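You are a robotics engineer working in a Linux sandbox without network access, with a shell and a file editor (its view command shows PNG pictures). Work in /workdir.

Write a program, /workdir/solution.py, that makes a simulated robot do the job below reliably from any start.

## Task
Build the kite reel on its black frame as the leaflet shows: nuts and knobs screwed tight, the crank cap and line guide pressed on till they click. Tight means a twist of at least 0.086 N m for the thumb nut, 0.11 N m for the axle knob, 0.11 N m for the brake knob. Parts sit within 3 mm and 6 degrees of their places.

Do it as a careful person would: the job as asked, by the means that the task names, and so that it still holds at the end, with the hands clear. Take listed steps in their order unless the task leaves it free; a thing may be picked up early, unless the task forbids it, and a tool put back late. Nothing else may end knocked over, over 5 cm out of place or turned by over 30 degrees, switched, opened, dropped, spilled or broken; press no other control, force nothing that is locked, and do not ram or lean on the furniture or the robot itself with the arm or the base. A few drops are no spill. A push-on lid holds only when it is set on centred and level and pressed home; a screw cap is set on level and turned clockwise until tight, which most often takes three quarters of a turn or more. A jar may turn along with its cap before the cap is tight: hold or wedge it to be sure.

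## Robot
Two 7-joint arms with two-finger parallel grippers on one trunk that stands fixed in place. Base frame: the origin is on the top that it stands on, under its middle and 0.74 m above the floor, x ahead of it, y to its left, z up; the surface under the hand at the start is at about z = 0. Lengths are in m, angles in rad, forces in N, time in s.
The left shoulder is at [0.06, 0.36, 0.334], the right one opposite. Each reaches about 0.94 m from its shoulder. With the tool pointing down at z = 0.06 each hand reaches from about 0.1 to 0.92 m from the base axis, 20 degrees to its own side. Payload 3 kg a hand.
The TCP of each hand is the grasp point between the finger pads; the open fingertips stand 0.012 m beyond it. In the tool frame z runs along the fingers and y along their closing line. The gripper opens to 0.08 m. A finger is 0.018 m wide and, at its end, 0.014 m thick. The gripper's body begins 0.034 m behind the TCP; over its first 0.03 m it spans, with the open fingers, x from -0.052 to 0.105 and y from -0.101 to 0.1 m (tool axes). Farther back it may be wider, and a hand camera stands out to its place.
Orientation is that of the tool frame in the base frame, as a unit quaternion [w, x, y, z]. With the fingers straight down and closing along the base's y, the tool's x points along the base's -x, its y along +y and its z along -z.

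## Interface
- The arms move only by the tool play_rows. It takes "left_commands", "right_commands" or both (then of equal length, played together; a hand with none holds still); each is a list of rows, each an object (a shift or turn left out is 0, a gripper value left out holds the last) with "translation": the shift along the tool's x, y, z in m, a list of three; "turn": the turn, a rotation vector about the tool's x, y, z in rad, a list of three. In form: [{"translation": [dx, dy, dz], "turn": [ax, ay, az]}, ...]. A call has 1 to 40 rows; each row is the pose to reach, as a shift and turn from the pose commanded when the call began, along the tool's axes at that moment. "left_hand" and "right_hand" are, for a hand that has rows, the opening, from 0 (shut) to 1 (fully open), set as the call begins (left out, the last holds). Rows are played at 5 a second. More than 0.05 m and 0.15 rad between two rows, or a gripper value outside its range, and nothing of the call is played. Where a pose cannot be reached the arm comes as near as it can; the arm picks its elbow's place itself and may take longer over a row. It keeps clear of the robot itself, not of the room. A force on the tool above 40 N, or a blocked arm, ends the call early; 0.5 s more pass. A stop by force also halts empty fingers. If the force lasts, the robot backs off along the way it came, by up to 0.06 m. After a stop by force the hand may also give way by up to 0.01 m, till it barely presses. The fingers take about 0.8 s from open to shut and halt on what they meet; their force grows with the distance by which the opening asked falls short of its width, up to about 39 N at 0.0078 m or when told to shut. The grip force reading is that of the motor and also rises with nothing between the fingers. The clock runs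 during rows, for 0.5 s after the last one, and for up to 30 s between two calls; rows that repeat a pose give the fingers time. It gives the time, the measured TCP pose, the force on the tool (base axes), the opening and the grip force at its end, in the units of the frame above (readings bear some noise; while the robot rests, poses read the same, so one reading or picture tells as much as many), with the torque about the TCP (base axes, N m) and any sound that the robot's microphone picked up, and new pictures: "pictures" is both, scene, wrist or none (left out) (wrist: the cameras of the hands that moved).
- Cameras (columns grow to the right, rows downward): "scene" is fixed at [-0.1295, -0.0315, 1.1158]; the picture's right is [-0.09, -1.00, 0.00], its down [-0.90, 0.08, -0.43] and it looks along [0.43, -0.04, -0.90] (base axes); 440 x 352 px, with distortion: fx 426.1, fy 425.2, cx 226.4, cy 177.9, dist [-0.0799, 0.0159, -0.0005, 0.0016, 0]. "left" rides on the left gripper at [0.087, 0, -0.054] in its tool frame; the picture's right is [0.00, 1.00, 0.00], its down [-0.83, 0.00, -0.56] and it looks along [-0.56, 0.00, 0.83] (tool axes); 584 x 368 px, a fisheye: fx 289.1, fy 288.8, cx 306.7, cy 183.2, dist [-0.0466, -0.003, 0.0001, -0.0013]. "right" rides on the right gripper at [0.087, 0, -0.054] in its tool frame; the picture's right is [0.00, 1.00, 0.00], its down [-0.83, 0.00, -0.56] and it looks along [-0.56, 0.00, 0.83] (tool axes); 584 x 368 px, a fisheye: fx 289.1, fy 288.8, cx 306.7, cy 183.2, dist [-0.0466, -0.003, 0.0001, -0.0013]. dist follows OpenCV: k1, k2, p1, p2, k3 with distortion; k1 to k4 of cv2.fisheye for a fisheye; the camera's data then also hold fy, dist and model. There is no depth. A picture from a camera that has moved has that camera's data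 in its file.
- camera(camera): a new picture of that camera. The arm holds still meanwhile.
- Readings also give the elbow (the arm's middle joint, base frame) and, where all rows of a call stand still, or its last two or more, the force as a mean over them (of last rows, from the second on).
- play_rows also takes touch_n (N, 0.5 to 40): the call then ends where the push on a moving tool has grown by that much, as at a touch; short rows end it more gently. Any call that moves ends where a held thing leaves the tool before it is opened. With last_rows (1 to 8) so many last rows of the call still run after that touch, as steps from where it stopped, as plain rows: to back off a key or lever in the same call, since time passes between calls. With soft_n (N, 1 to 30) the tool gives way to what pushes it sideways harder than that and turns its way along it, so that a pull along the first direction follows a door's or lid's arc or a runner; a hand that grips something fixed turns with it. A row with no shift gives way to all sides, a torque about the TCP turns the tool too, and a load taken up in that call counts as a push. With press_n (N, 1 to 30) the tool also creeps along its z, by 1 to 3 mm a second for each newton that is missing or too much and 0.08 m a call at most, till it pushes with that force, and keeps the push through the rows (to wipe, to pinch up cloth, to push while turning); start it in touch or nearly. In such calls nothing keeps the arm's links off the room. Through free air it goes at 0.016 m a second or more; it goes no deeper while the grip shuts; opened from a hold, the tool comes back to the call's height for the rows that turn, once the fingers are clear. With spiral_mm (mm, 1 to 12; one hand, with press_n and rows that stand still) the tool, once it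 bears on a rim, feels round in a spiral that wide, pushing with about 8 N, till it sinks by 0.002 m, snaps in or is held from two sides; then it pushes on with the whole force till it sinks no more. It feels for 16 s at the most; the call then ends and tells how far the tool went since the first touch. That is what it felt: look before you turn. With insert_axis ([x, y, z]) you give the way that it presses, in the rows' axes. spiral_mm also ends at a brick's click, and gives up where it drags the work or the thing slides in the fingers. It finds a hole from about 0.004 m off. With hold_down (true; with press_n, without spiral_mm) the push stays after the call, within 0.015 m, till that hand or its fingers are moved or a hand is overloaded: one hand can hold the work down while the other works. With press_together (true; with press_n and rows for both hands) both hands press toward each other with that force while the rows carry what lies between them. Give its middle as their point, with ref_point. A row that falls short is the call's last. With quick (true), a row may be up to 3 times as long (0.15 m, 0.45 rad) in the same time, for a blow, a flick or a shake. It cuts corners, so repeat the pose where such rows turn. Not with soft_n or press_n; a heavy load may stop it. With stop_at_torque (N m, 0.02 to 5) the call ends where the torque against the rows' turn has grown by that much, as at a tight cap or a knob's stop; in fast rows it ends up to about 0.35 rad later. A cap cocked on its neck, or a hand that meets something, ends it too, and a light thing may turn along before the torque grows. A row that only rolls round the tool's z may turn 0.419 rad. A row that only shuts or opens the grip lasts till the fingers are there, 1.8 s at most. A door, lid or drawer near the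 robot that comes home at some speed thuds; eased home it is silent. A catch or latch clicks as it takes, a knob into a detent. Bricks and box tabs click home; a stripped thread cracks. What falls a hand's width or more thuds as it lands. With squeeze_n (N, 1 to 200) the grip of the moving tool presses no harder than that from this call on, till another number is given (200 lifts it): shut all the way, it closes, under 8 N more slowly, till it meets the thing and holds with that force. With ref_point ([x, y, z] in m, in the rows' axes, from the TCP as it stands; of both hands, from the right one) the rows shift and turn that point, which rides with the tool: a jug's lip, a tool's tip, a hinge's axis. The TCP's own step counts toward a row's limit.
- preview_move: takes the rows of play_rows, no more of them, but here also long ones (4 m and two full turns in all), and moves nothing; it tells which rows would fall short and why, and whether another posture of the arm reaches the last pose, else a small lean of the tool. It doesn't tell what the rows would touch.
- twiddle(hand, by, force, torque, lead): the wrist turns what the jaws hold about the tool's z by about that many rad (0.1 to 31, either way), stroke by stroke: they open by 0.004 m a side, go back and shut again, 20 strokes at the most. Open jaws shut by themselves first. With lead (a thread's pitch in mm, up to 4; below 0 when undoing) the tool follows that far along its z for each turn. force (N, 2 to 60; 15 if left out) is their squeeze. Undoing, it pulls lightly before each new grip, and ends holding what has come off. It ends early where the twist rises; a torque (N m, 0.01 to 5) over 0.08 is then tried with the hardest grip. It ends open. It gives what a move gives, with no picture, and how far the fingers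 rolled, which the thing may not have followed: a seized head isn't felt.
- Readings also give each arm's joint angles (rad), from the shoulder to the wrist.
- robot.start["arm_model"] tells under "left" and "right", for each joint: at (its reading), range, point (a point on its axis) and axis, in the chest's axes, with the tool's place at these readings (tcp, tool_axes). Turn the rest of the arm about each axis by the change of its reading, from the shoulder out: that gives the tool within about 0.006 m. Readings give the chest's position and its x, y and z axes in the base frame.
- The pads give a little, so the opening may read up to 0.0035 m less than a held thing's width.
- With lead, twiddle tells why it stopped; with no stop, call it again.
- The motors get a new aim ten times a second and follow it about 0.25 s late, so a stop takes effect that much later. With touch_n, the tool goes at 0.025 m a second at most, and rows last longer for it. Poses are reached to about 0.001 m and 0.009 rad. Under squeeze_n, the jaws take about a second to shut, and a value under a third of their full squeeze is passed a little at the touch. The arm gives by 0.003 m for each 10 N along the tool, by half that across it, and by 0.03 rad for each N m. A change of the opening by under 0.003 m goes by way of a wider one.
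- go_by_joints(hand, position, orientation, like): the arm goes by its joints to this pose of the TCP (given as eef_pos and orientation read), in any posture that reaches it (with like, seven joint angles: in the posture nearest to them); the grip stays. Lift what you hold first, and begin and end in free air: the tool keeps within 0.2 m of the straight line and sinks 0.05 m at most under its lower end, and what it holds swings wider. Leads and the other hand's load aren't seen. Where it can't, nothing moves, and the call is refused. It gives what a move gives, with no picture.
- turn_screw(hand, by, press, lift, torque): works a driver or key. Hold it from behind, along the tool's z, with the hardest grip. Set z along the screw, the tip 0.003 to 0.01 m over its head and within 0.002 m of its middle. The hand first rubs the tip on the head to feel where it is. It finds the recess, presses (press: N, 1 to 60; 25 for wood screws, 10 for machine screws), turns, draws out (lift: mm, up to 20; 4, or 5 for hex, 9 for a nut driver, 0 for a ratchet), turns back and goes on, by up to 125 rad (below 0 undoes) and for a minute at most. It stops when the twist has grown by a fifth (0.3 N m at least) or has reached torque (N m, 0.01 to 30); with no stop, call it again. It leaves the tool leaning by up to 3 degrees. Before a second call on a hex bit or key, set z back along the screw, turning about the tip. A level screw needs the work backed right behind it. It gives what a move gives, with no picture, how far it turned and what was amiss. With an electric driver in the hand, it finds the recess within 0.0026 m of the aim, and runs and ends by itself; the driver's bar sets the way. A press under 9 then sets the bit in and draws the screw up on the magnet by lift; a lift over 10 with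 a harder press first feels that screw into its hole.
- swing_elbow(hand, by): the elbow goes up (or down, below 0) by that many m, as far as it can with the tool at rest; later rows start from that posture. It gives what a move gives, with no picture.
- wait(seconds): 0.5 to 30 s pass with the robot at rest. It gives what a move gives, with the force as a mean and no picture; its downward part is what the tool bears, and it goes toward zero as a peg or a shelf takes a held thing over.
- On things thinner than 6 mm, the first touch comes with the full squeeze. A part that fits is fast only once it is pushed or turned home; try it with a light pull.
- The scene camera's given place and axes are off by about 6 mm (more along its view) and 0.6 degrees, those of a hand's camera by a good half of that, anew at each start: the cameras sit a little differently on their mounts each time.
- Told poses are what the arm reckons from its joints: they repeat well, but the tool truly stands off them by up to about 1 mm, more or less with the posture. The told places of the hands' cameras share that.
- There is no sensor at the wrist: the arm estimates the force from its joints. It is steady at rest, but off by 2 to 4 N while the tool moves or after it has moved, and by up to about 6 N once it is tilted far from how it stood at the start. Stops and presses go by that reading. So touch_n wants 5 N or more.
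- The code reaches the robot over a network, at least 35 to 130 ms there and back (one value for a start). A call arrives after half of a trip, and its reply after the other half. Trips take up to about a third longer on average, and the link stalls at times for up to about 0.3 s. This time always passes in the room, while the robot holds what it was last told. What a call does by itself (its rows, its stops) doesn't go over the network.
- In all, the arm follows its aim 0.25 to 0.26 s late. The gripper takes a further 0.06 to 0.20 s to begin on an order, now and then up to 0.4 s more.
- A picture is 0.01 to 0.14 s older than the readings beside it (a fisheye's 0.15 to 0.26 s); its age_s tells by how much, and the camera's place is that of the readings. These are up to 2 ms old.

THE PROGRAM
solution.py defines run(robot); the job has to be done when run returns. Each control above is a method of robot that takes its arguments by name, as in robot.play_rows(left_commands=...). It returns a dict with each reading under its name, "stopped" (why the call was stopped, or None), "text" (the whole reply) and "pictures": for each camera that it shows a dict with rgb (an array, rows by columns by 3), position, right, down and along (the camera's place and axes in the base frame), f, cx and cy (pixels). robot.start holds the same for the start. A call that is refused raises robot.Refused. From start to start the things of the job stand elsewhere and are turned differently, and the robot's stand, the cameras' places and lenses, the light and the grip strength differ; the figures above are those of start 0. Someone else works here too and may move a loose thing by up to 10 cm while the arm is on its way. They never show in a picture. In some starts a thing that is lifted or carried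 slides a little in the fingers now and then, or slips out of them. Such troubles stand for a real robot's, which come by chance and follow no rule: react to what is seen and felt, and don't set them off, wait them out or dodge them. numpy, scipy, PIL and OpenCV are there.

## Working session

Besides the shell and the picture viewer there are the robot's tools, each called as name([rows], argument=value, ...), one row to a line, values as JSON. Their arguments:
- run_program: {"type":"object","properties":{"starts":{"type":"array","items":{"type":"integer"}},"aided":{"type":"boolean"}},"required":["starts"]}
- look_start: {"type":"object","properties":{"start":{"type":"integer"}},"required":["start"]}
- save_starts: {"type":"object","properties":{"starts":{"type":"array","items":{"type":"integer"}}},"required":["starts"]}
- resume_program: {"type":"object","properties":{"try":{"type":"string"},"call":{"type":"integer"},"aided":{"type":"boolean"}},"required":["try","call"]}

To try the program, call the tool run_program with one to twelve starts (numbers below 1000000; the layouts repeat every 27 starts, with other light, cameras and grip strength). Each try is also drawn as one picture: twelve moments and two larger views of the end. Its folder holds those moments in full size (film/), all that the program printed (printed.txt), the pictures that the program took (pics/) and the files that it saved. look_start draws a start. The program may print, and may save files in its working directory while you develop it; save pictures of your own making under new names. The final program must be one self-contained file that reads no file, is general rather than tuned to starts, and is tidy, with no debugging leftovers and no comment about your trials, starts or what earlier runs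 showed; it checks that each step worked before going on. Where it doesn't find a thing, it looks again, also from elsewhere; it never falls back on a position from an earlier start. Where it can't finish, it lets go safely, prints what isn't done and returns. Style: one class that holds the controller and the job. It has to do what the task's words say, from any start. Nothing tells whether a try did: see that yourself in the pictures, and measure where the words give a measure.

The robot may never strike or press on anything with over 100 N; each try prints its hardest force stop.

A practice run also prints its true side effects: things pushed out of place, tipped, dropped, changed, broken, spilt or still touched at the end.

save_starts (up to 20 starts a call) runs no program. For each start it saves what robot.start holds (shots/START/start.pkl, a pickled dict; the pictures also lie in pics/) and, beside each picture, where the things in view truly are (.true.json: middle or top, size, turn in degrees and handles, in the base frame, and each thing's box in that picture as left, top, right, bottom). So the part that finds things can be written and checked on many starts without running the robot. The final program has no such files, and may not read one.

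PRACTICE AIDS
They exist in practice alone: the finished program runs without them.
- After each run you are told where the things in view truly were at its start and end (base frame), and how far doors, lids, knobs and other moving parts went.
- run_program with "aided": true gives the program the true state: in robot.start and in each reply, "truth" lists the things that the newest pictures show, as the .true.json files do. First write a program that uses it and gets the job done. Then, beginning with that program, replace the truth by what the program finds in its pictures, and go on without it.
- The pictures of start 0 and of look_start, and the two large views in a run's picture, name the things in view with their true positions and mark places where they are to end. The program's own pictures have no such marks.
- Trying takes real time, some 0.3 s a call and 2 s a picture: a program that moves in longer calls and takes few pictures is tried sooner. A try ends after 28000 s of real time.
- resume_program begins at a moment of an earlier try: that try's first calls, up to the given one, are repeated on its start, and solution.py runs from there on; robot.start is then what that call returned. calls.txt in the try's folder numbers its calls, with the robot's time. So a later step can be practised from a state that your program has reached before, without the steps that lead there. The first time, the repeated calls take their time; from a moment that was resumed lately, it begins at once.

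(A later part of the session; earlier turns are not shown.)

```bash
cd /workdir && cat src/e_kin.py | sed -n 1,98p; cat src/c_robot.py; cat src/w_find.py
```

```text
def top_points(solids, step=0.004):
    """Points that cover the top faces of the solids."""
    points = []
    for x, y, a, b, _, top in solids[solids[:, 2] > 0]:
        across, along = np.meshgrid(*(np.linspace(-1, 1, int(2 * half / step) + 3)
                                      for half in (a, b or a)))
        shrink = 1.0 if b else np.maximum(1.0, np.hypot(across, along))
        points.append(np.c_[(x + a * across / shrink).ravel(),
                            (y + (b or a) * along / shrink).ravel(), np.full(across.size, top)])
    return np.vstack(points)


def joint_frames(hand, joints):
    """The place and axes of each joint's frame; the last one is the tool's."""
    joints = np.asarray(joints, float)
    place = np.broadcast_to(SHOULDER * [1, SIDE[hand], 1], joints.shape[:-1] + (3,))
    axes, frames = np.eye(3), []
    for k in range(7):
        place = place + axes @ LINKS[k]
        axes = axes @ (rot(1, joints[..., k]) if k % 2 else rot(2, -SIDE[hand] * joints[..., k]))
        frames.append((place, axes))
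    return frames[:6] + [(place + TOOL_LENGTH * axes[..., 2], axes)]


def arm_balls(hand, joints):
    frames = joint_frames(hand, joints)
    return np.concatenate([frames[k][0][..., None, :] + balls[:, :3] @ frames[k][1].swapaxes(-1, -2)
                           for k, balls in LINK_BALLS.items()], -2)


def ball_gap(centres, radii, other_centres, other_radii):
    distances = np.linalg.norm(centres[..., :, None, :] - other_centres[..., None, :, :], axis=-1)
    return (distances - radii[:, None] - other_radii).min((-1, -2))


def shoulder_distance(hand, places):
    return np.hypot(places[..., 0] - SHOULDER[0], places[..., 1] - SIDE[hand] * SHOULDER[1])


def base_distance(places):
    return np.minimum(*(shoulder_distance(hand, places) for hand in SIDE))


def base_bearing(place):
    """The heading from the nearer arm's base to this place."""
    return np.arctan2(place[1] - np.sign(place[1]) * SHOULDER[1], place[0] - SHOULDER[0])


def base_gap(position, axes, opening=0.03):
    """How far the gripper at this pose stays out of the cylinders round the arms' bases."""
    spread = np.outer(np.sign(HAND_EDGES[:, 1]) * (HAND_EDGES[:, 2] > 0), [0, opening / 2, 0])
    edges = position[..., None, :] + (HAND_EDGES + spread) @ axes.swapaxes(-1, -2)
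    return np.maximum(base_distance(edges) - BASE_RADIUS, edges[..., 2] - BASE_HEIGHT).min(-1)


def strain(hand, places):
    """How far these places lie outside the ring in which the hand easily points down at the table."""
    return np.maximum(np.abs(shoulder_distance(hand, places) - 0.56) - 0.19, 0)


def rest_posture(hand, work):
    """The arm's rest while the other works there; close by, the shoulder turns its narrow side to it."""
    ahead, across = work[0] - SHOULDER[0], SHOULDER[1] - SIDE[hand] * work[1]
    if np.hypot(ahead, across) > 0.3:
        return PARKED
    facing = np.arctan2(across, ahead)
    swing = wrap(facing + 1.1, np.pi) - 1.1
    return np.array([swing, -0.15 * np.cos(facing - swing), -1.4 - swing, 1.9, 0.0, 1.24, -0.3])


def postures(hand, position, axes, rolls):
    """Closed-form inverse kinematics: four postures for each angle of the last joint."""
    sense = -SIDE[hand]
    rolls = np.repeat(rolls, 4)
    wrist_way, shoulder_way = np.resize([1, 1, -1, -1], len(rolls)), np.resize([1, -1], len(rolls))
    flange = axes @ rot(2, -sense * rolls)
    wrist = position - TOOL_LENGTH * axes[:, 2] - flange @ LINKS[6]
    reach = SHOULDER * [1, SIDE[hand], 1] - wrist
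    upper, fore = LINKS[2] + LINKS[3], LINKS[4]
    lengths = np.linalg.norm(upper), np.linalg.norm(fore)
    with np.errstate(invalid="ignore"):
        elbow = (np.arccos(((reach ** 2).sum(1) - upper @ upper - fore @ fore) / 2 / np.prod(lengths))
                 + np.arctan2(upper[0], upper[2]) - np.arctan2(fore[0], fore[2]))
        from_elbow = -rot(1, -elbow) @ upper - fore
        from_flange = np.einsum("nij,ni->nj", flange, reach)
        bend = (wrist_way * np.arccos(from_elbow[:, 2] / np.hypot(*from_flange[:, ::2].T))
                - np.arctan2(from_flange[:, 0], from_flange[:, 2]))
    bend = wrap(bend - 1.3) + 1.3
    from_wrist = np.einsum("nij,nj->ni", rot(1, bend), from_flange)
    twist = wrap(np.arctan2(from_elbow[:, 1], from_elbow[:, 0])
                 - np.arctan2(from_wrist[:, 1], from_wrist[:, 0]))
    arm = flange @ rot(1, -bend) @ rot(2, -twist) @ rot(1, -elbow)
    return np.c_[sense * np.arctan2(shoulder_way * arm[:, 1, 2], shoulder_way * arm[:, 0, 2]),
                 shoulder_way * np.arccos(np.clip(arm[:, 2, 2], -1, 1)),
                 sense * np.arctan2(shoulder_way * arm[:, 2, 1], -shoulder_way * arm[:, 2, 0]),
                 elbow, sense * twist, bend, rolls]

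# The arm: offsets from joint to joint, balls (x, y, z, radius) that cover each link, and the
# number of the ball with which each of its sections begins.
SHOULDER = np.array([0.06, 0.36, 0.334])
LINKS = np.array([[0, 0, 0], [0, 0, 0], [0, 0, 0.316], [0.0825, 0, 0], [-0.0825, 0, 0.384],
                  [0, 0, 0], [-0.088, 0, 0]])
TOOL_LENGTH = 0.207
LINK_BALLS = {link: np.array(balls) / 1000 for link, balls in {
    1: [(0, 55, 0, 65), (0, -55, 0, 65), (0, 0, 90, 62), (0, 0, 160, 60), (0, 0, 230, 60)],
    3: [(0, 55, 0, 58), (0, -55, 0, 58)],
    4: [(0, 0, -310, 60), (0, 0, -250, 60), (0, 30, -200, 55), (0, 75, -150, 35),
        (0, 80, -100, 35), (0, 80, -50, 40), (0, 65, 0, 55)],
    5: [(0, 0, 0, 50)],
    6: [(0, 0, -250, 48), (0, 0, -200, 48), (0, 0, -140, 48), (0, 60, -125, 30), (0, -60, -125, 30),
        (0, -70, -65, 36), (0, -35, -67, 38), (-12, 0, -67, 42), (0, 35, -67, 38), (0, 70, -65, 36),
        (87, 0, -56, 21), (55, 0, -75, 12), (0, 30, -10, 24), (0, -30, -10, 24)],
}.items()}
RADII = np.concatenate([balls[:, 3] for balls in LINK_BALLS.values()])
FOREARM, WRIST, GRIPPER, FINGERS = 5, 14, 20, 27
TRUNK = np.array(
    [(x, side * (360 + y), z, radius) for side in (1, -1) for x, y, z, radius in (
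        (60, 0, 30, 75), (60, 0, 90, 70), (60, 0, 150, 62), (60, 0, 210, 62), (60, 0, 270, 65),
        (-20, 35, 20, 65), (-20, -35, 20, 65), (-20, 0, 70, 65))]
    + [(0, 0, 30, 55), (0, 0, 80, 55), (40, 0, 110, 35)]
    + [(-20 - z / 20, 0, z, 30) for z in range(150, 1000, 50)]) / 1000
PARKED = np.array([-1.1, -0.3, 0.0, 2.2, 0.0, 1.24, -0.3])
JOINT_MARGINS = np.array([0.04, 0.04, 0.04, 0.11, 0.04, 0.04])
FINGERTIP, FULL_OPENING, ARM_MARGIN = 0.012, 0.08, 0.045

# The arm keeps the gripper's edges, which run along its y, out of a cylinder round each arm's base.
BASE_RADIUS, BASE_HEIGHT = 0.104, 0.157
HAND_EDGES = np.array([(x, y, z) for x, half, z in (
    (9, 14, 12), (-9, 14, 12), (24, 100, -34), (-24, 100, -34), (33, 103, -50), (-33, 103, -50),
    (33, 103, -100), (-33, 103, -100), (-52, 12, -46), (-52, 12, -85), (96, 12, -48), (108, 12, -60))
    for y in np.linspace(-half, half, 3 + 2 * (half // 25))]) / 1000

CAMERA_PITCH, LENS_CIRCLE = -0.5982, 1.0

# How far a camera may sit off its told place and axes, and how far a view may err through the arm.
MOUNT_SPREAD = np.array([0.003, 0.003, 0.005, 0.006, 0.006, 0.006])
ARM_SPREAD = np.array([0.0005, 0.0005, 0.0007, 0.004, 0.004, 0.004])


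    # ---------------------------------------------------------------- finding things

    def map_table(self, views):
        """Finds the table's top and the fixtures on it from the colours seen at each spot."""
        votes = np.full(TABLE_GRID.shape[:2] + (4,), 1e-9)
        for view in views:
            seen = self.in_sight(view, TABLE_GRID)
            at = self.pixels_at(view, TABLE_GRID[seen])
            colours, dark = view.colours[at], view.lightness[at] < -0.4
            votes[seen] += (np.c_[(colours == WOOD) & ~dark, colours == BROWN,
                                  dark & np.isin(colours, (GREY, BROWN)), np.ones(len(dark))]
                            / np.linalg.norm(TABLE_GRID[seen] - view.place, axis=1)[:, None] ** 4)
        wood, brown, dark = np.moveaxis(votes[..., :3] / votes[..., 3:], -1, 0)
        patches = ndimage.label(ndimage.binary_opening(wood > 0.75, np.ones((5, 5))))[0]
        ours = patches == np.bincount(patches[patches > 0]).argmax()
        top = np.zeros(ours.shape, np.uint8)
        cv2.fillConvexPoly(top, cv2.convexHull(np.argwhere(ours)[:, ::-1].astype(np.int32)), 1)
        self.edge_distance = ndimage.distance_transform_edt(np.pad(top, 1))[1:-1, 1:-1] * CELL
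        self.wall = TABLE_GRID[top > 0][:, 0].max() + 0.01
        half_turn = np.radians(np.arange(-90, 90, 1.5))
        jig, worth = self.locate(dark * top, 0.0317, 0.1718, half_turn)
        if worth < 0.4:
            raise RuntimeError("the frame is not in sight")
        ends = [make_pose(jig[:3] + 0.0472 * heading(yaw + np.pi / 2), yaw)
                for yaw in (jig[3], wrap(jig[3] + np.pi))]
        near = sorted(views, key=lambda view: np.linalg.norm(view.place - jig[:3]))[:3]
        upper = np.vstack([SHAPES[kind] for kind in FRAME_KINDS[1:]])
        frame = max(ends, key=lambda pose: sum(
            self.best_pose(view, upper, pose_grid(pose, 0.01, 0.001))[1] for view in near))
        self.fixtures = [thing(kind, frame, "fixed") for kind in FRAME_KINDS]
        brown[np.abs((TABLE_GRID - jig[:3]) @ heading(jig[3])) < 0.045] = 0
        stand, worth = self.locate(brown * top, 0.019, 0.019, half_turn[30:90:5])
        if worth > 0.15:
            self.fixtures.append(thing("stand", stand, "fixed"))
        foot, worth = self.locate((1 - wood) * (self.edge_distance > 0.04), 0.02, 0.212,
                                  half_turn[40:80], open_back=True)
        if worth > 0.5:
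            foot[:3] -= 0.02 * heading(foot[3])
            self.fixtures.append(thing("leaflet", foot, "fixed"))

    @staticmethod
    def locate(shares, a, b, yaws, open_back=False):
        """The pose of a rectangle with half sides a and b that is fullest, with least round it."""
        span = np.arange(-int((b + 0.03) / CELL), int((b + 0.03) / CELL) + 1) * CELL
        spots = np.stack(np.meshgrid(span, span, 0.0, indexing="ij"), -1)[:, :, 0]
        best = None, -1.0
        for yaw in yaws:
            x, y, _ = np.moveaxis(spots @ rot(2, yaw), -1, 0)
            outside = np.maximum(np.abs(x) - a, np.abs(y) - b)
            inner = np.clip(0.5 - outside / CELL, 0, 1)
            ring = (1 - inner) * (outside < 0.016) * ((x < a) | (not open_back))
            scores = cv2.filter2D(shares, -1, inner / inner.sum() - ring / ring.sum(),
                                  borderType=cv2.BORDER_CONSTANT)
            if scores.max() > best[1]:
                best = make_pose(TABLE_GRID.reshape(-1, 3)[scores.argmax()], yaw), scores.max()
        return best

    def table_margin(self, position):
        """How far inside the table's edge this spot lies."""
        cell = ((position[..., :2] - TABLE_GRID[0, 0, :2]) / CELL).round().astype(int)
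        cell = np.clip(cell, 0, np.array(TABLE_GRID.shape[:2]) - 1)
        return self.edge_distance[cell[..., 0], cell[..., 1]]

    def covers(self, view, points, item, margin=0.0):
        """Which points this thing hides from the camera."""
        axes = pose_axes(item.pose)
        return hidden((points - item.pose[:3]) @ axes, (self.eye(view)[0] - item.pose[:3]) @ axes,
                      grown(SHAPES[item.kind], margin))

    def open_floor(self, view, height=0.0):
        """Each pixel's spot at this height, and whether the hand and the reel leave it in sight."""
        rows, columns = view.colours.shape
        ground = self.on_plane(view, np.dstack(np.meshgrid(np.arange(columns), np.arange(rows))), height)
        coarse = ground[1::3, 1::3]
        clear = self.in_sight(view, coarse)
        for item in self.fixtures + self.fitted():
            clear[clear] = ~self.covers(view, coarse[clear], item, 0.002)
        return ground, cv2.resize(clear.astype(np.uint8), (columns, rows), None, 0, 0, 0) > 0

    @staticmethod
    def patches(view, clear):
        """The patches of a part's colour that have wood round them, each with its box of pixels."""
        fringe = ndimage.binary_dilation(np.isin(view.colours, (RED, TEAL, BLUE, GREEN)), iterations=3)
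        for colour in set(COLOURS.values()):
            mask = (view.colours == colour) & clear
            if colour == GREY:
                mask = (mask | (view.colours == BROWN) & clear) & ~fringe
            for box, blob in blobs_in(mask, 3):
                ring = ndimage.binary_dilation(blob, iterations=5) & clear[box]
                ring &= ~ndimage.binary_dilation(blob, iterations=2)
                wood = ring & (view.colours[box] == WOOD)
                rim = ndimage.binary_dilation(blob) & ~blob
                if (blob.sum() > 14 and mask[box][blob].mean() > 0.3 and clear[box][rim].mean() > 0.7
                        and wood.sum() > max(0.65 * ring.sum(), 4 * blob.sum() ** 0.5)):
                    lightness = view.lightness[box]
                    yield colour, box, blob, np.median(lightness[blob]) - np.median(lightness[wood])

    def sightings(self, view, ground, clear):
        """The parts that rest on the table, as far as this view tells."""
        fixtures = cKDTree(self.obstacles(self.fixtures)[:, :2])
        for colour, box, blob, lightness in self.patches(view, clear):
            middle = ground[box][blob].mean(0)
            kinds = [kind for kind in self.at_large(COLOURS) if COLOURS[kind] == colour
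                     and (colour != GREY or (kind in BLACK_KINDS) == (lightness < -0.53))]
            if not (kinds and self.well_seen(view, middle)):
                continue
            away = np.linalg.norm(middle - view.place)
            part = max((self.compare(view, kind, ground[box], blob, clear[box]) for kind in kinds),
                       key=lambda guess: guess.worth)
            if part.kind in RINGS and "bearing" in kinds:
                sealed, contrast = self.find_seal(view, make_pose(middle_of(part) * [1, 1, 0]))
                if contrast > 0.1:
                    part.kind, part.pose = "bearing", sealed
                elif "spacer" in kinds and not toppled(part.pose):
                    part.kind = "bearing" if contrast > 0.045 or away > 0.3 and lightness < 0.15 else "spacer"
            if (part.worth > (0.68 if colour == GREY else 0.55) and self.table_margin(part.pose) > 0.01
                    and fixtures.query(part.pose[:2])[0] > RADIUS[part.kind] - 0.008):
                part.trust, part.view = (part.worth - 0.4) / away, view
                yield part

    @staticmethod
    def well_seen(view, spot):
        return np.linalg.norm(spot - view.place) < min(0.62, 2.1 * view.place[2])

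    def update_parts(self, view):
        """Brings the list of loose parts up to date: some may be gone, others new or better seen."""
        ground, clear = self.open_floor(view)
        for part in self.loose():
            points = part.pose[:3] + top_points(SHAPES[part.kind][:1]) @ pose_axes(part.pose).T
            if self.well_seen(view, part.pose[:3]) and self.in_sight(view, points).all():
                at = self.pixels_at(view, points)
                if (clear[at] & (view.colours[at] == WOOD)).mean() > 0.85:
                    self.forget(part)
        for seen in self.sightings(view, ground, clear):
            rivals = [part for part in self.loose()
                      if distance(part.pose, seen.pose) < RADIUS[part.kind] + RADIUS[seen.kind] - 0.004]
            if all(seen.trust > part.trust * (0.3 if distance(part.pose, seen.pose) > 0.008
                                              and view.time > part.view.time + 60 else 0.8)
                   for part in rivals):
                self.find_yaw(view, seen)
                for part in rivals:
                    self.forget(part)
                self.parts.append(seen)

    def find_yaw(self, view, part):
        """Turns a flange or the line guide until its studs, pin or sides lie on the picture's edges."""
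        if part.kind in SYMMETRY and not toppled(part.pose):
            solids = SHAPES[part.kind]
            cut = 3 * (part.kind != "line guide")
            poses = [make_pose(part.pose[:3], yaw) for yaw in np.arange(0, SYMMETRY[part.kind], 0.07)]
            part.pose = max((self.best_pose(view, solids[cut:], pose_grid(pose, 0.001, 0.001, 0.02, 0.02),
                                            [solids[:cut]]) for pose in poses), key=lambda found: found[1])[0]

    def loose(self, kind=None):
        return [part for part in self.parts if part.state == "loose" and kind in (None, part.kind)]

    def fitted(self, kind=None):
        return [part for part in self.parts if part.state == "fitted" and kind in (None, part.kind)]

    def at_large(self, kinds):
        """Those of these kinds of which a part is neither fitted nor held."""
        return [kind for kind in kinds if COUNT[kind] > sum(
            part.kind == kind and part.state != "loose" for part in self.parts)]

    def missing(self, kind):
        return COUNT[kind] > sum(part.kind == kind for part in self.parts)

    def forget(self, part):
        self.parts = [other for other in self.parts if other is not part]

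    def find_seal(self, view, pose):
        """The nearby pose at which a bearing's seal would be darkest beside its rings, and by how much."""
        poses = pose_grid(pose, 0.004, 0.0005)
        circle = np.array([heading(angle) for angle in np.arange(0, 6.28, 0.4)])
        rings = np.array([0.0056, 0.0076, 0.0096])[:, None, None] * circle + 0.007 * UP
        pixels = self.project(view, poses[:, None, :3] + rings.reshape(-1, 3)).astype(np.float32)
        inner, seal, outer = np.split(cv2.remap(view.lightness, pixels, None, cv2.INTER_LINEAR), 3, 1)
        contrasts = np.percentile((inner + outer) / 2 - seal, 35, axis=1)
        return poses[contrasts.argmax()], contrasts.max()

    def attitudes(self, kind):
        """The yaws and tilts at which a part may rest; only a small one that was dropped may topple."""
        angles = [(yaw, 0.0, 0.0) for yaw in np.arange(8 if kind == "line guide" else 1) * np.pi / 8]
        if kind in self.dropped and kind not in LARGE:
            angles += [(yaw, np.pi, 0.0) for yaw, _, _ in angles if kind in (*BLIND_HOLED, "line guide")]
            angles += [(yaw, *tilts) for yaw in YAWS for tilts in LYING.get(kind, [(np.pi / 2, 0.0)])]
        return angles

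    def hole_score(self, views, kind, pose):
        """Above 0 where the views show a hole in the part's foot and none in its top, else below."""
        axes, score = pose_axes(pose), 0.0
        spots = np.array([radius * heading(angle) for radius in (0.001, 0.0055) for angle in YAWS[::3]])
        for view, (height, sense) in product(views, ((0.0, -1), (HEIGHT[kind], 1))):
            points = pose[:3] + (spots + height * UP) @ axes.T
            sight = self.eye(view)[0] - points[0]
            facing = sense * sight @ axes[:, 2] / np.linalg.norm(sight)
            if facing > 0.3 and self.in_sight(view, points).all():
                pixels = self.project(view, points[None]).astype(np.float32)
                hole, face = np.split(cv2.remap(view.lightness, pixels, None, cv2.INTER_LINEAR)[0], 2)
                score -= sense * facing * np.clip(np.median(face) - np.median(hole) - 0.15, -0.15, 0.15)
        return score

    def resting_in(self, views, kinds, spot):
        """The kind and pose of the part that rests near this spot, and how well they fit the views."""
        fits = []
        for kind, angles in ((kind, angles) for kind in kinds for angles in self.attitudes(kind)):
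            solids, rest = SHAPES[kind], resting_pose(kind, spot, angles)
            pose = self.best_pose(views[0], solids, pose_grid(rest, 0.005, 0.001))[0]
            pose = self.fit(views, solids, pose, [0.003, 0.003, 0.001, 0.2, 0, 0])[0]
            score = worth = np.mean([self.fit([view], solids, pose, [0.001, 0.001, 0, 0, 0, 0], reach=2.0)[1]
                                     for view in views])
            if kind in BLIND_HOLED:
                score += 0.6 * self.hole_score(views, kind, pose)
            elif kind == "bearing" and not toppled(pose):
                score += 0.3 * np.sign(max(self.find_seal(view, rest)[1] for view in views) - 0.1)
            fits.append((score, kind, np.r_[pose[:2], rest[2], pose[3:]], worth))
        return max(fits, key=lambda found: found[0])[1:]

    def compare(self, view, kind, ground, blob, clear):
        """Rests a part of this kind where the patch is, and rates how well their outlines agree."""
        thin = (slice(None, None, 1 + len(blob) // 70),) * 2
        ground, blob, clear = ground[thin], blob[thin], clear[thin]
        place, middle = self.eye(view)[0], ground[blob].mean(0)
        share = SHAPES[kind][0, 5] / 2 / (place[2] - middle[2])
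        spot, best = middle + share * (place - middle) * [1, 1, 0], thing(kind, None, "loose", worth=-1.0)
        for angles in self.attitudes(kind):
            part = thing(kind, resting_pose(kind, spot, angles), "loose")
            for step in range(4):
                shape = self.covers(view, ground, part)
                if step < 3 and (shape & clear).any():
                    part.pose[:3] += (1 - share) * (middle - ground[shape & clear].mean(0))
            part.worth = ((shape & blob).sum() / ((shape | blob) & clear).sum()
                          * min(1.0, 1.5 * (shape & clear).sum() / max(1, shape.sum())))
            best = max(best, part, key=lambda guess: guess.worth)
        return best
```

```bash
cd /workdir && cat src/x_plan.py; cat tools/build.py; cat tools/ed.py; cat dev/conf.py; ls dev tools runs | head -150
```

```text
    # ---------------------------------------------------------------- choosing grips and places

    def seat(self, step, turn=0.0):
        """The pose of the step's part once it is home, should the reel turn on by so much."""
        place, on_reel, _ = POSTS[step.post]
        yaw = self.reel_yaw + turn if on_reel or step.kind in LARGE else self.frame[3]
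        return make_pose(self.frame[:3] * [1, 1, 0] + rot(2, yaw) @ np.r_[place, step.seat], yaw)

    @staticmethod
    def holds(part, lean):
        """Each hold's tool axes, place from the part's foot, width, cost, and the turn that tips it up."""
        width, tips = GRIPS[part.kind]
        yaws = wrap(LEANING_YAWS + base_bearing(part.pose)) if lean else YAWS
        tips = 0.0015 if lean and tips < 0.004 else tips
        ways = {"studded flange": [(part.pose[3] + k * np.pi / 3, width) for k in range(6)],
                "line guide": [(part.pose[3] + k * np.pi / 2, width / (2 - k % 2)) for k in range(4)],
                }.get(part.kind, [(yaw, width) for yaw in yaws])
        sine, cosine = abs(np.sin(lean)), np.cos(lean)
        corner, depth = FINGERTIP * sine - 0.009 * cosine, FINGERTIP * cosine + 0.009 * sine
        height = max(tips + (depth if lean else FINGERTIP), hand_depth(tool_axes(0.0, lean)) + 0.0012)
        highest = max(tips + 0.004, HEIGHT[part.kind] - 0.002)
        sides = (-1, 1) if part.kind == "spool" else (0,)
        beyonds = (0.001, 0.003, 0.005, 0.007) if lean else (0.0,)
        for (yaw, width), side, beyond in product(ways, sides, beyonds):
            axes, ahead = tool_axes(yaw, lean), max(corner, 0.0) + beyond
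            if height - depth + max(ahead - corner - 0.002, 0.0) * sine / cosine <= highest:
                reach = side * SPOOL_WALL * axes[:, 1] + height * UP - np.sign(lean) * ahead * heading(yaw)
                yield axes, reach, width, 3 * abs(lean) + 150 * beyond, 0.0

    @staticmethod
    def toppled_holds(part, lean):
        """Holds on a toppled part; some that lean toward its top let the hand tip it up."""
        own, length = pose_axes(part.pose), HEIGHT[part.kind]
        along, across = np.arctan2(own[1, 2], own[0, 2]), GRIPS[part.kind][0] / (1 + abs(own[2, 0]))
        tipping = -np.sign(lean) * np.pi / 2 * (lean in RIGHTING_LEANS)
        if own[2, 2] < -0.7:
            ways = [(yaw, 2 * RADIUS[part.kind], 0.37, 0.0, tipping) for yaw in part.pose[3] + np.pi / 2
                    + (np.array([0, np.pi]) if part.kind == "line guide" else YAWS)]
        else:
            ways = [(along + skew, length * abs(np.sin(skew)) + across * abs(np.cos(skew)), 0.5,
                     2 * abs(np.sin(2 * skew)), 0.0) for skew in YAWS]
            ways += [(along + np.pi * (lean > 0), across, 0.63, 0.0, tipping)] if tipping else []
        for yaw, width, share, cost, tipping in ways:
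            axes, waist = tool_axes(yaw, lean), share * length * own[:, 2]
            lack = hand_depth(axes) - waist[2] - part_depth(part.kind, own)
            if tipping:
                back = max(0.004, (lack + 0.0015) / np.cos(lean))
                yield axes, waist - back * axes[:, 2], width, cost, tipping
            else:
                yield axes, waist + max(0.004, lack + 0.003) * UP, width, cost + 2.5 + 3 * abs(lean), 0.0

    def grips(self, part, lean, shifts, points, limit):
        """The ways of closing the fingers on the part that keep the hand off these points."""
        if "flange" in part.kind:
            pins = top_points(SHAPES[part.kind][3:]) @ pose_axes(part.pose).T
            points = np.vstack([points, part.pose[:3] + pins])
        down = toppled(part.pose)
        holds = (self.toppled_holds if down else self.holds)(part, lean)
        for (axes, reach, width, cost, tipping), (back, side) in product(holds, shifts):
            cost += 400 * abs(back) + 3 * abs(side)
            if (cost >= limit or back and (tipping or lean and not down)
                    or side and (tipping or part.kind in LARGE + TALL)):
                continue
            reach = reach - back * heading(tool_yaw(axes))
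            aside = side * (FULL_OPENING - width - 0.008) / 2
            position = part.pose[:3] + reach + aside * axes[:, 1]
            for play, least in ((0.014, 0.008), (0.007, 0.0025)):
                opening = FULL_OPENING if side else width + play
                if base_gap(position, axes, opening) < 0.0008:
                    continue
                gap = self.hand_gap(position, axes, opening, points)
                if gap > least:
                    cost += 0.1 * abs(wrap(tool_yaw(axes))) + 100 * max(0.012 - gap, 0) + 30 * (0.014 - play)
                    yield SimpleNamespace(axes=axes, reach=position - part.pose[:3], lean=lean, cost=cost,
                                          width=width, opening=opening, gap=gap, tipping=tipping,
                                          offset=-reach @ axes, part_axes=axes.T @ pose_axes(part.pose))
                    break

    def placing_yaws(self, step, offset, part_axes):
        """The tool's headings at which a part that is held like this can go on its post."""
        yaw = self.seat(step)[3]
        turned = yaw - np.arctan2(*(tool_axes(0.0) @ part_axes)[[1, 0], 0])
        thirds = np.arange(3) * 2 * np.pi / 3
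        if step.kind == "spool":
            return (yaw - np.sign(offset[1]) * np.pi / -2 + thirds[:, None] + [0, -0.3, 0.3]).ravel()
        if step.kind == "thumb nut":
            return yaw + np.arctan2(*POSTS[step.post][0][::-1]) + np.array([0, np.pi])
        if step.kind == "line guide":
            return [yaw - np.pi / 2] if abs(wrap(turned - yaw, np.pi)) > 1 else []
        return {"studded flange": turned + thirds, "crank flange": [turned],
                "bearing": self.reel_yaw + np.arange(6) * np.pi / 3}.get(step.kind, YAWS[::2])

    def placing(self, hand, step, offset, part_axes):
        """The cost and the tool's axes of the plainest way to set the part on, or None."""
        room, options = cKDTree(self.obstacles()), []
        others = self.obstacles(self.loose() + self.fixtures[len(FRAME_KINDS):])
        for yaw in self.placing_yaws(step, offset, part_axes):
            axes = tool_axes(yaw)
            position = np.r_[self.seat(step)[:2], step.let_go] - axes @ offset
            found = self.posture(hand, position, axes, room, self.roll_room(step))
            if found and self.hand_gap(position, axes, 0.04, others) > 0.004:
                cost = found[1] + 0.1 * abs(wrap(yaw)) + self.repeats(hand, position, axes) / 3
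                options.append((cost, axes))
        return min(options, key=lambda option: option[0], default=None)

    @staticmethod
    def roll_room(step):
        return 0.15 + (SCREWS[step.kind][3] / 2 if step.kind in SCREWS else 0.0)

    def plan_grip(self, part, step=None, leans=(0.0,), shifts=SHIFTS[:1], points=None):
        """The best grip that an arm can reach; with a step, one from which it can also fit the part."""
        points = self.obstacles(without=part) if points is None else points
        room, placings, best = cKDTree(self.obstacles()), {}, SimpleNamespace(cost=np.inf, hand=None)
        for lean in leans:
            grips = self.grips(part, lean, shifts, points, best.cost)
            for grip, hand in product(sorted(grips, key=lambda grip: grip.cost), SIDE):
                position, placing = part.pose[:3] + grip.reach, (0.0, None)
                repeats = self.repeats(hand, position, grip.axes)
                if grip.cost + repeats >= best.cost or step and repeats >= 4:
                    continue
                found = self.posture(hand, position, grip.axes, room)
                if found and step:
                    key = hand, grip.offset[1].round(2), tool_yaw(grip.axes) * (part.kind in SYMMETRY)
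                    if key not in placings:
                        placings[key] = self.placing(hand, step, grip.offset, grip.part_axes)
                    placing = placings[key]
                if found and placing and (cost := grip.cost + repeats + found[1] + placing[0]) < best.cost:
                    best = SimpleNamespace(**{**vars(grip), "cost": cost}, hand=hand, placing=placing[1])
        return best if best.hand else None

    def repeats(self, hand, position, axes):
        """How much this pose is like those at which the step has met setbacks."""
        angles = [Rotation.from_matrix(axes.T @ tried).magnitude() for used, place, tried in self.setbacks
                  if used == hand and distance(place, position) < 0.05]
        return sum(2 + (angle < 0.4) + 3 * (angle < 0.05) for angle in angles)

    def free_spots(self, kind, hand, post):
        """Places on the table where the hand can leave a part that is to go to this post, the best first."""
        points = self.obstacles(self.fixtures + self.parts + self.whole_reel())
        spots = TABLE_GRID[::5, ::5].reshape(-1, 3)
        gaps = np.minimum(cKDTree(points[:, :2]).query(spots[:, :2])[0], self.table_margin(spots) - 0.03)
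        gaps -= RADIUS[kind]
        usable = (gaps > 0.035) & (base_distance(spots) > 0.22 + RADIUS[kind]) & (spots[:, 0] > 0.17)
        onward = np.minimum(*(strain(side, spots) + strain(side, post) for side in SIDE))
        ways = sum(np.linalg.norm(spots - end, axis=1) for end in (self.frame[:3], self.tcp(hand)))
        costs = ways - 6 * np.minimum(gaps, 0.07) + 12 * (strain(hand, spots) + onward)
        chosen = []
        for spot in spots[usable][np.argsort(costs[usable])]:
            if len(chosen) < 60 and all(distance(spot, other) > 0.035 for other in chosen):
                chosen.append(spot)
        return chosen

    def easy_to_grip(self, kind, pose, step):
        """Whether a part at this pose could be taken for the step, or tipped up, even beside the reel."""
        part = thing(kind, pose, "loose")
        points = self.obstacles(self.fixtures + self.parts + self.whole_reel())
        if toppled(pose):
            plan = self.plan_grip(part, leans=(*RIGHTING_LEANS, 0.0), points=points)
            return bool(plan and plan.gap > 0.005 and (plan.tipping or not step))
        plan = self.plan_grip(part, step, points=points)
        return bool(plan and plan.gap > 0.005)

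    def whole_reel(self):
        return [thing(step.kind, self.seat(step), "fitted") for step in STEPS]

    def handiest(self, position, axes):
        """The hand that reaches this pose most easily."""
        room = cKDTree(self.obstacles())
        return min(SIDE, key=lambda hand: (self.posture(hand, position, axes, room) or (None, np.inf))[1]
                   + 0.3 * (hand in self.resting) + self.repeats(hand, position, axes) / 3)
import sys
S=lambda n:open('/workdir/src/'+n+'.py').read()
ORDER=['a_head','b_shapes','c_robot','d_geom','e_kin','c_job','k_class','m_motion','v_vision','w_find','x_plan','x_skills','z_job']
def text(): 
    import os
    return ''.join(S(n) for n in ORDER if os.path.exists('/workdir/src/'+n+'.py'))
if __name__=='__main__':
    t=text()
    for n in sys.argv[1:]: t+='\n\n'+open('/workdir/dev/'+n+'.py').read()
    compile(t,'s','exec'); open('/workdir/solution.py','w').write(t); print(len(t.splitlines()),'lines')
import re
def sub(f,a,b):
    f='/workdir/'+(f if '/' in f else 'src/'+f)+'.py'; t=open(f).read(); assert t.count(a)==1,(f,a,t.count(a)); open(f,'w').write(t.replace(a,b))
def rdef(f,name,new):
    f='/workdir/'+(f if '/' in f else 'src/'+f)+'.py'; t=open(f).read()
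    m=re.search(r'    (@staticmethod\n    )?def '+name+r'\(.*?(?=\n    def |\n    @static|\n    # ---|\Z)',t,re.S); assert m,name
    open(f,'w').write(t[:m.start()]+new.strip('\n')+'\n'+t[m.end():] if new.strip() else t[:m.start()]+t[m.end()+1:])
RESUME, MAX_SETBACKS = None, 9
dev:
collect.py
conf.py
exp1.py
exp2.py
exp3.py
exp4.py
exp5.py
full.py
layouts.pkl
poses.pkl
probe.py
proxy.py
survey.py
truth0.pkl
truths.pkl

runs:
002_start1
004_start0
005_start0
006_start0
007_start0
008_start0
008_start13
008_start18
009_start0
010_start0
011_start0
012_start0
013_start0
014_start0
015_start0
016_start0
017_start0
018_start0
018_start4
018_start7
019_start0
020_start0
021_start0
022_start0
023_start0
023_start27
023_start54
024_start0
024_start27
024_start54
025_start1
025_start11
025_start14
025_start15
025_start16
025_start17
025_start19
025_start2
025_start22
025_start6
025_start7
025_start8
026_start0
026_start14
026_start16
026_start2
027_start0
027_start14
027_start16
027_start2
028_start0
028_start11
028_start15
028_start24
029_start1
029_start14
029_start15
029_start24
030_start1
030_start14
030_start15
030_start24
031_start108
031_start118
031_start126
031_start128
032_start59
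032_start63
032_start64
032_start67
033_start101
033_start126
033_start56
033_start68
033_start73
033_start76
033_start80
033_start91
034_start100
034_start103
034_start106
034_start86
034_start87
034_start90
034_start94
034_start99
036_start99
037_start99
038_start136
038_start141
038_start142
038_start146
038_start148
038_start153
038_start87
038_start99
039_start87
040_start136
040_start145
040_start146
040_start155
040_start156
040_start87
040_start90
040_start99

tools:
_a.py
att.py
base.py
build.py
caltest.py
cam.py
colstat.py
crops.py
dims.py
drops.py
e1.py
e2.py
e3.py
e4.py
ed.py
fdims.py
g1.txt
g2.txt
geo.py
gj.py
hits.pkl
hits.py
hits2.py
hits3.py
jseq.py
```

```bash
cd /workdir && cat dev/proxy.py dev/full.py; for r in 040_start146 040_start156 040_start136 040_start87; do echo == $r; grep -v "^saved\|^  " runs/$r/printed.txt | cut -c1-170 | head -70; done
```

```text
import pickle, sys, os
np.set_printoptions(precision=2, suppress=True, linewidth=170)
LOG = open('log.txt', 'w')
def log(*a):
    LOG.write(' '.join(map(str, a)) + '\n'); LOG.flush()
class Proxy:
    def __init__(s, robot, first=0):
        s._r = robot; s.start = robot.start; s.Refused = robot.Refused; s.n = first; s.f = open('replies.pkl', 'wb'); s.truth = {}
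        pickle.dump((first, 'start', {}, robot.start), s.f)
    def __getattr__(s, name):
        def go(**k):
            try:
                r = getattr(s._r, name)(**k)
            except s.Refused as e:
                log('   REFUSED', name, str(e)[:300]); pickle.dump((s.n, name, k, 'refused'), s.f); raise
            s.n += 1
            pickle.dump((s.n, name, k, r), s.f); s.f.flush()
            h = k.get('hand') or k.get('camera') or ('left' if 'left_commands' in k else 'right')
            extra = [l for l in r['text'].splitlines() if not l.startswith(('left_', 'right_', 'chest', 'time', 'truth', 'Picture', 'picture', 'stops so far', 'head pan')) and 'joints allow' not in l]
            if name != 'wait' and name != 'camera' and (r.get('stopped') or name == 'twiddle' or extra or 'press_n' in k or 'touch_n' in k):
                log(f'   #{s.n}', name, {a: b for a, b in k.items() if 'commands' not in a and a not in ('position', 'like', 'orientation')}, np.array(r[h + '_eef_pos']) * 1000, 'F', r[h + '_ft_force'], 'T', r[h + '_ft_torque'], 'w', r[h + '_grip_width'], ' | '.join(extra).replace("; the commanded pose now lies on the row's line, as far along as the tool got", '').replace('the force on the tool changed by as much as was asked', 'TOUCH')[:420])
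            return r
        return go
import time, traceback
NAMES = {'reel spacer': 'spacer', 'line spool': 'spool', 'ball bearing': 'bearing'}
exec(open('/workdir/dev/conf.py').read())
class Dev(ReelBuilder):
    def look(self, hand):
        self.call('wait', seconds=0.5)
        r = self.robot.camera(camera=hand); self.truth = r.get('truth', []) or []
        v = self.make_view(hand, r['pictures'][hand]); v.n = self.robot.n
        return v
    def true(self, kind, pose):
        T = [t for t in self.truth if NAMES.get(t['name'], t['name']) == kind]
        return min(T, key=lambda t: np.linalg.norm(np.array(t['centre']) - pose[:3]), default=None)
    def at(self): return f"#{self.robot.n} t{self.reading['time']:.0f} r{time.time() - self.t0:.0f}"
    def calibrate(self, hand, views):
        super().calibrate(hand, views); t = self.true('reel frame', self.frame)
        log('calibrated', hand, self.mount[hand] * 1000, self.frame * 1000, t and (t['centre'], t['yaw']), self.at())
    def get_ready(self):
        super().get_ready()
        log('ready', [f.kind for f in self.fixtures[5:]], [(p.kind, *(p.pose[:2] * 1000).round().astype(int).tolist(), round(p.trust, 1)) for p in self.parts], self.at())
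    def pick(self, part, plan):
        log(' pick', part.kind, part.pose[:4] * 1000, plan.hand, 'yaw', round(np.degrees(tool_yaw(plan.axes))), 'lean', plan.lean, 'open', round(plan.opening, 3), self.at())
        super().pick(part, plan); h = self.held[plan.hand]; t = self.true(part.kind, h.part.pose)
        log('  held', h.part.pose[:4] * 1000, t and (t['centre'], t['yaw']), 'offset', h.offset * 1000, 'seen', getattr(h, 'seen', 0) * 1000.0, 'w', h.width, self.at())
    def fit(self, views, solids, pose, spread, *a, **k):
        p, w = super().fit(views, solids, pose, spread, *a, **k)
        who = sys._getframe(1).f_code.co_name
        if who == '<genexpr>': who = sys._getframe(2).f_code.co_name
        if who not in ('frame_in', 'resting_in', '<listcomp>'): log('    fit', who, [getattr(v, 'n', 0) for v in views], (p - pose)[:4] * 1000, round(w, 2))
        return p, w
    def seen_in_hand(self, view):
        o = super().seen_in_hand(view); t = self.true(view.held.part.kind, view.tcp)
        log('    in hand', o * 1000, t and ((np.array(t['centre']) - view.tcp) @ view.tool * 1000, t['tilt']))
        return o
    def measure_post(self, views, step):
        p = super().measure_post(views, step); log('  post', step.post, (p - self.seat(step) * [1, 1, 0, 1, 0, 0])[:4] * 1000, self.at()); return p
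    def measure_reel(self):
        view = super().measure_reel(); hand = view.hand; t = self.true('studded flange', self.frame); u = self.true('crank flange', self.frame)
        log('  reel', hand, self.frame[:2] * 1000, round(np.degrees(self.reel_yaw), 1), [(t['centre'], t['yaw'] - 90) for t in (t, u) if t and t['centre'][2] > .04], self.at()); return view
    def resting_in(self, views, kinds, spot):
        k, p, w = super().resting_in(views, kinds, spot); t = self.true(k, p)
        log('  RESTS', [v.n for v in views], k, p[:3] * 1000, np.degrees(p[3:]).round(), round(w, 2), t and (t['centre'], t['yaw'], t['tilt']), self.at()); return k, p, w

    def lower(self, hand, height, force=6):
        super().lower(hand, height, force); log('  lower to', round(height * 1000, 1), 'foot', round(self.foot(hand) * 1000, 1))
    def put_aside(self, hand):
        log(' put aside', self.at()); super().put_aside(hand)
    def search(self, kind):
        log(' search', kind, self.at()); super().search(kind)
    def set_opening(self, hand, opening):
        before = self.reading[hand + '_ft_torque'][2], self.width(hand)
        super().set_opening(hand, opening)
        if sys._getframe(1).f_code.co_name == 'screw_tight': self.twists.append(round(before[0] - self.reading[hand + '_ft_torque'][2], 2))
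    def screw_tight(self, *a):
        self.twists = []
        try: super().screw_tight(*a)
        finally: log('  twists', self.twists, self.at())
    def inspect(self, part):
        r = super().inspect(part); t = self.true(part.kind, part.pose)
        log('  fitted', part.kind, r[:3] * 1000, t and (t['centre'], t['foot_top_z'], t['yaw'], t['tilt']), self.at())
        return r

    def fit_part(self, step):
        i = next(k for k, s in enumerate(STEPS) if s is step)
        if i != self.step_no: self.step_no = i; self.n_setbacks = 0; self.save(i)
        log('== step', i, step.kind, self.at())
        return super().fit_part(step)
    def recover(self):
        self.n_setbacks += 1
        if self.n_setbacks > MAX_SETBACKS: self.n_setbacks = -9; raise LookupError('dev limit')
        super().recover()
    def save(self, i):
        d = {a: v for a, v in self.__dict__.items() if a not in ('robot', 'reading', 'rng', 'get_ready', 'make_room', 'fit_part')}
        d['parts'] = [SimpleNamespace(**{**vars(p), 'view': SimpleNamespace(time=p.view.time)}) if hasattr(p, 'view') else p for p in d['parts']]
        d['parts'] = [SimpleNamespace(**{**vars(p), 'step': next(k for k, s in enumerate(STEPS) if s is p.step)}) if hasattr(p, 'step') else p for p in d['parts']]
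        pickle.dump((i, self.robot.n, d), open(f'state{i}.pkl', 'wb')); log('saved', i, self.robot.n)
NOTES = []
def print(*a): NOTES.append(a[0][:70]); log('!!', *a, traceback.format_exc().splitlines()[-3].strip()[:60] if sys.exc_info()[0] else '')
def run(robot):
    first = 0
    if RESUME:
        first, n, d = pickle.load(open(RESUME, 'rb'))
        robot.start['arm_model'] = pickle.load(open('/workdir/shots/0/start.pkl', 'rb'))['arm_model']
        b = Dev(Proxy(robot, n)); b.__dict__.update(d)
        for p in b.parts:
            if hasattr(p, 'step'): p.step = STEPS[p.step]
    else: b = Dev(Proxy(robot))
    b.t0 = time.time(); b.n_setbacks = 0; b.truth = []; b.step_no = -1
    try:
        if RESUME:
            b.get_ready = lambda: None
            if first > 0: b.make_room = lambda: None
            fit = b.fit_part; b.fit_part = lambda step: None if any(step is s for s in STEPS[:first]) else fit(step)
        b.build()
        sys.stdout.write(f'ended at step {b.step_no} {b.at()} {NOTES[-3:]}\n')
    except Exception as e:
        log(traceback.format_exc()); sys.stdout.write(f'FAILED step {b.step_no} {e!r} {b.at()}\n')
== 040_start146
ended at step 2 #4579 t8546 r8327 ['Trying again: the thumb nut is no longer where it was.', 'Trying again: the thumb nut does not look as it should.', 'Giving up: dev li
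== 040_start156
ended at step 9 #2648 t3810 r4085 ['Trying again: the axle knob does not get tight.', 'Trying again: the axle knob does not get tight.', 'Giving up: dev limit. Not done: 
== 040_start136
ended at step 8 #1580 t2366 r2210 ['Trying again: the crank flange slid in the fingers.', 'Trying again: the thumb nut slipped out of the fingers.', 'Giving up: a thumb n
== 040_start87
ended at step 13 #2195 t3278 r3296 ['Trying again: the left arm finds no way to its goal.', 'Trying again: the thumb nut slipped out of the fingers.', 'The reel is built.
```

```bash
cd /workdir && grep -n "^!!\|^==\|search\|RESTS\| pick\|put aside" runs/040_start146/log.txt | cut -c1-190 | head -120
```

```text
4: pick line guide [ 405.14  -31.31    0.   2780.  ] left yaw -21 lean 0.0 open 0.025 #112 t165 r224
6:!! Trying again: the line guide needs another grip. File "solution.py", line 1441, in pick
7: pick line guide [ 408.29  -28.75    0.   3294.92] right yaw -171 lean 0.0 open 0.025 #125 t203 r241
11: put aside #144 t233 r259
14:== step 0 spacer #154 t246 r274
19: pick spacer [247.66 -98.56   0.     0.  ] left yaw 15 lean 0.0 open 0.036 #169 t270 r287
32:== step 1 studded flange #214 t316 r320
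37: pick studded flange [ 414.15  190.73   -0.   1420.  ] right yaw -39 lean 0.0 open 0.041 #229 t337 r333
53:== step 2 bearing #284 t397 r376
58: pick bearing [83.99 76.01  0.    0.  ] right yaw -150 lean 0.0 open 0.036 #296 t408 r384
65:!! Trying again: the bearing slipped out of the fingers. File "solution.py", line 509, in after_move
66:== step 2 bearing #327 t447 r412
67: search bearing #327 t447 r412
70: search bearing #356 t497 r450
73:  RESTS [443, 451, 457] bearing [122.75  53.66  -0.  ] [0. 0. 0.] 0.83 ([0.123, 0.052, 0.004], -46.0, 0) #457 t680 r595
74: search bearing #457 t680 r598
77: search bearing #532 t814 r709
80: search bearing #610 t952 r815
83: search bearing #731 t1154 r964
86: search bearing #807 t1300 r1053
89: search bearing #885 t1436 r1139
92: search bearing #963 t1570 r1216
95: search bearing #1042 t1710 r1296
98: search bearing #1120 t1847 r1373
101: search bearing #1198 t1986 r1452
104: search bearing #1276 t2127 r1536
107: search bearing #1354 t2265 r1619
110: search bearing #1433 t2403 r1695
113:!! Trying again: the bearing does not stay upright. File "solution.py", line 1848, in tidy_up
114:== step 2 bearing #1514 t2533 r1774
115: search bearing #1514 t2533 r1775
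118: search bearing #1584 t2661 r1868
121: search bearing #1696 t2853 r2025
124: search bearing #1800 t3040 r2155
127: search bearing #1871 t3177 r2243
130: search bearing #1942 t3306 r2337
133: search bearing #2012 t3437 r2427
136: search bearing #2084 t3570 r2525
139: search bearing #2198 t3767 r2681
142: search bearing #2302 t3961 r2827
145: search bearing #2407 t4151 r2962
148: search bearing #2519 t4353 r3119
151: search bearing #2623 t4534 r3257
154: search bearing #2726 t4720 r3396
157: search bearing #2830 t4913 r3522
160:!! Trying again: the bearing does not stay upright. File "solution.py", line 1848, in tidy_up
161:== step 2 bearing #2937 t5115 r3656
162: search bearing #2937 t5115 r3657
165: search bearing #3072 t5362 r3822
168:  RESTS [3204, 3244] bearing [379.89 -13.17  10.9 ] [-73.  90.   0.] 0.35 ([0.123, 0.052, 0.004], -46.0, 0) #3262 t5689 r4036
169: pick line guide [ 438.27   41.19    0.   2150.  ] right yaw -147 lean 0.0 open 0.036 #3262 t5689 r4058
173: put aside #3285 t5750 r4086
175: pick line guide [ 439.33   39.5     0.   2150.  ] right yaw -147 lean 0.0 open 0.036 #3295 t5761 r4114
179: put aside #3319 t5807 r4137
181: pick line guide [ 439.28   41.14    0.   2080.  ] right yaw 29 lean 0.0 open 0.036 #3329 t5818 r4172
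185: put aside #3350 t5871 r4195
187: pick line guide [ 438.46   40.88    0.   2080.  ] right yaw 29 lean 0.0 open 0.036 #3360 t5888 r4234
191: put aside #3378 t5938 r4256
193: pick line guide [ 437.87   39.33    0.   2170.  ] left yaw -146 lean 0.0 open 0.036 #3388 t5953 r4284
197: put aside #3408 t6000 r4305
199: pick line guide [ 439.67   39.74    0.   2050.  ] right yaw 27 lean 0.0 open 0.036 #3418 t6012 r4331
203: put aside #3442 t6063 r4360
205: pick line guide [ 438.11   39.87   -0.   2050.  ] right yaw 27 lean 0.0 open 0.036 #3452 t6079 r4397
209: put aside #3470 t6124 r4418
211: pick line guide [ 438.21   40.15   -0.   2050.  ] right yaw 27 lean 0.0 open 0.036 #3480 t6141 r4450
215: put aside #3502 t6187 r4471
217: pick line guide [ 437.81   40.49    0.   2050.  ] right yaw 27 lean 0.0 open 0.036 #3512 t6203 r4505
221: put aside #3536 t6256 r4530
223: pick line guide [ 437.8    40.29    0.   2050.  ] right yaw 27 lean 0.0 open 0.036 #3546 t6273 r4564
227: put aside #3563 t6317 r4586
229: pick line guide [ 437.65   40.38    0.   2050.  ] right yaw 27 lean 0.0 open 0.036 #3573 t6334 r4621
233: put aside #3597 t6383 r4645
235: pick line guide [ 437.6    39.59    0.   2150.  ] right yaw -147 lean 0.0 open 0.036 #3607 t6399 r4674
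239: put aside #3631 t6440 r4694
241: pick line guide [ 439.84   41.5     0.   2050.  ] right yaw 27 lean 0.0 open 0.036 #3641 t6452 r4722
245: put aside #3664 t6499 r4744
247: pick line guide [ 437.74   39.44    0.   2150.  ] right yaw -147 lean 0.0 open 0.036 #3674 t6514 r4775
251: put aside #3691 t6551 r4794
253: pick line guide [ 439.42   40.98    0.   2080.  ] right yaw 29 lean 0.0 open 0.036 #3701 t6563 r4828
257: put aside #3725 t6614 r4851
259: pick line guide [ 438.58   40.97   -0.   2050.  ] right yaw 27 lean 0.0 open 0.036 #3735 t6631 r4887
263: put aside #3759 t6682 r4908
265: pick line guide [ 438.09   40.19    0.   2080.  ] right yaw 29 lean 0.0 open 0.036 #3769 t6699 r4943
269: put aside #3793 t6752 r4965
271: pick line guide [ 438.42   39.95    0.   2050.  ] right yaw 27 lean 0.0 open 0.036 #3803 t6768 r5001
275: put aside #3820 t6813 r5020
277:  RESTS [3905] bearing [398.72 -86.48  10.9 ] [-114.   90.    0.] 0.31 ([0.123, 0.052, 0.004], -46.0, 0) #3905 t6952 r5099
278: pick thumb nut [ 413.38 -183.95   -0.      0.  ] left yaw 0 lean 0.0 open 0.033 #3905 t6952 r5181
282: put aside #3927 t7011 r5203
284: pick line guide [ 438.11   38.86    0.   2100.  ] right yaw -150 lean 0.0 open 0.036 #3937 t7024 r5305
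288: put aside #3965 t7094 r5332
290: pick thumb nut [ 440.8  -160.83    0.      0.  ] left yaw 15 lean 0.0 open 0.033 #3975 t7105 r5433
294: put aside #4002 t7172 r5460
296: pick line guide [ 439.62   40.94    0.   2050.  ] right yaw 27 lean 0.0 open 0.036 #4012 t7184 r5551
300: put aside #4040 t7254 r5579
302:!! Trying again: the bearing does not stay upright. File "solution.py", line 1848, in tidy_up
303:== step 2 bearing #4053 t7273 r5596
304: pick thumb nut [ 440.58 -159.94    0.      0.  ] left yaw 15 lean 0.0 open 0.033 #4053 t7273 r5695
308: put aside #4079 t7339 r5723
310: pick line guide [ 438.38   39.77    0.   2080.  ] left yaw 29 lean 0.0 open 0.036 #4089 t7352 r5835
314: put aside #4106 t7404 r5857
316: pick thumb nut [ 439.48 -159.38    0.      0.  ] left yaw 15 lean 0.0 open 0.033 #4116 t7421 r5952
320: put aside #4135 t7477 r5974
322: pick line guide [ 439.99   40.53    0.   2080.  ] left yaw 29 lean 0.0 open 0.036 #4145 t7490 r6089
326: put aside #4169 t7547 r6196
328: pick thumb nut [ 439.57 -159.72    0.      0.  ] left yaw 15 lean 0.0 open 0.033 #4179 t7563 r6292
332: put aside #4199 t7619 r6338
334: pick line guide [ 440.38   40.54    0.   2050.  ] left yaw 27 lean 0.0 open 0.036 #4209 t7631 r6426
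338: put aside #4226 t7683 r6460
340: pick thumb nut [ 440.63 -160.12    0.      0.  ] left yaw 15 lean 0.0 open 0.033 #4236 t7699 r6575
344: put aside #4260 t7759 r6627
346: pick line guide [ 439.48   39.76    0.   2050.  ] left yaw 27 lean 0.0 open 0.036 #4270 t7772 r6721
350: put aside #4291 t7827 r6751
352: pick thumb nut [ 439.87 -160.33    0.      0.  ] left yaw 15 lean 0.0 open 0.033 #4301 t7843 r6856
356: put aside #4319 t7897 r6906
358:!! Trying again: the thumb nut slipped out of the fingers. File "solution.py", line 509, in after_move
359:== step 2 bearing #4329 t7910 r6920
360: pick line guide [ 440.34   40.69    0.   2050.  ] left yaw 27 lean 0.0 open 0.036 #4329 t7910 r6995
364: put aside #4352 t7966 r7041
366: pick thumb nut [  450.21  -156.23     9.6  -2094.4 ] right yaw -30 lean 0.0 open 0.026 #4362 t7983 r7141
```

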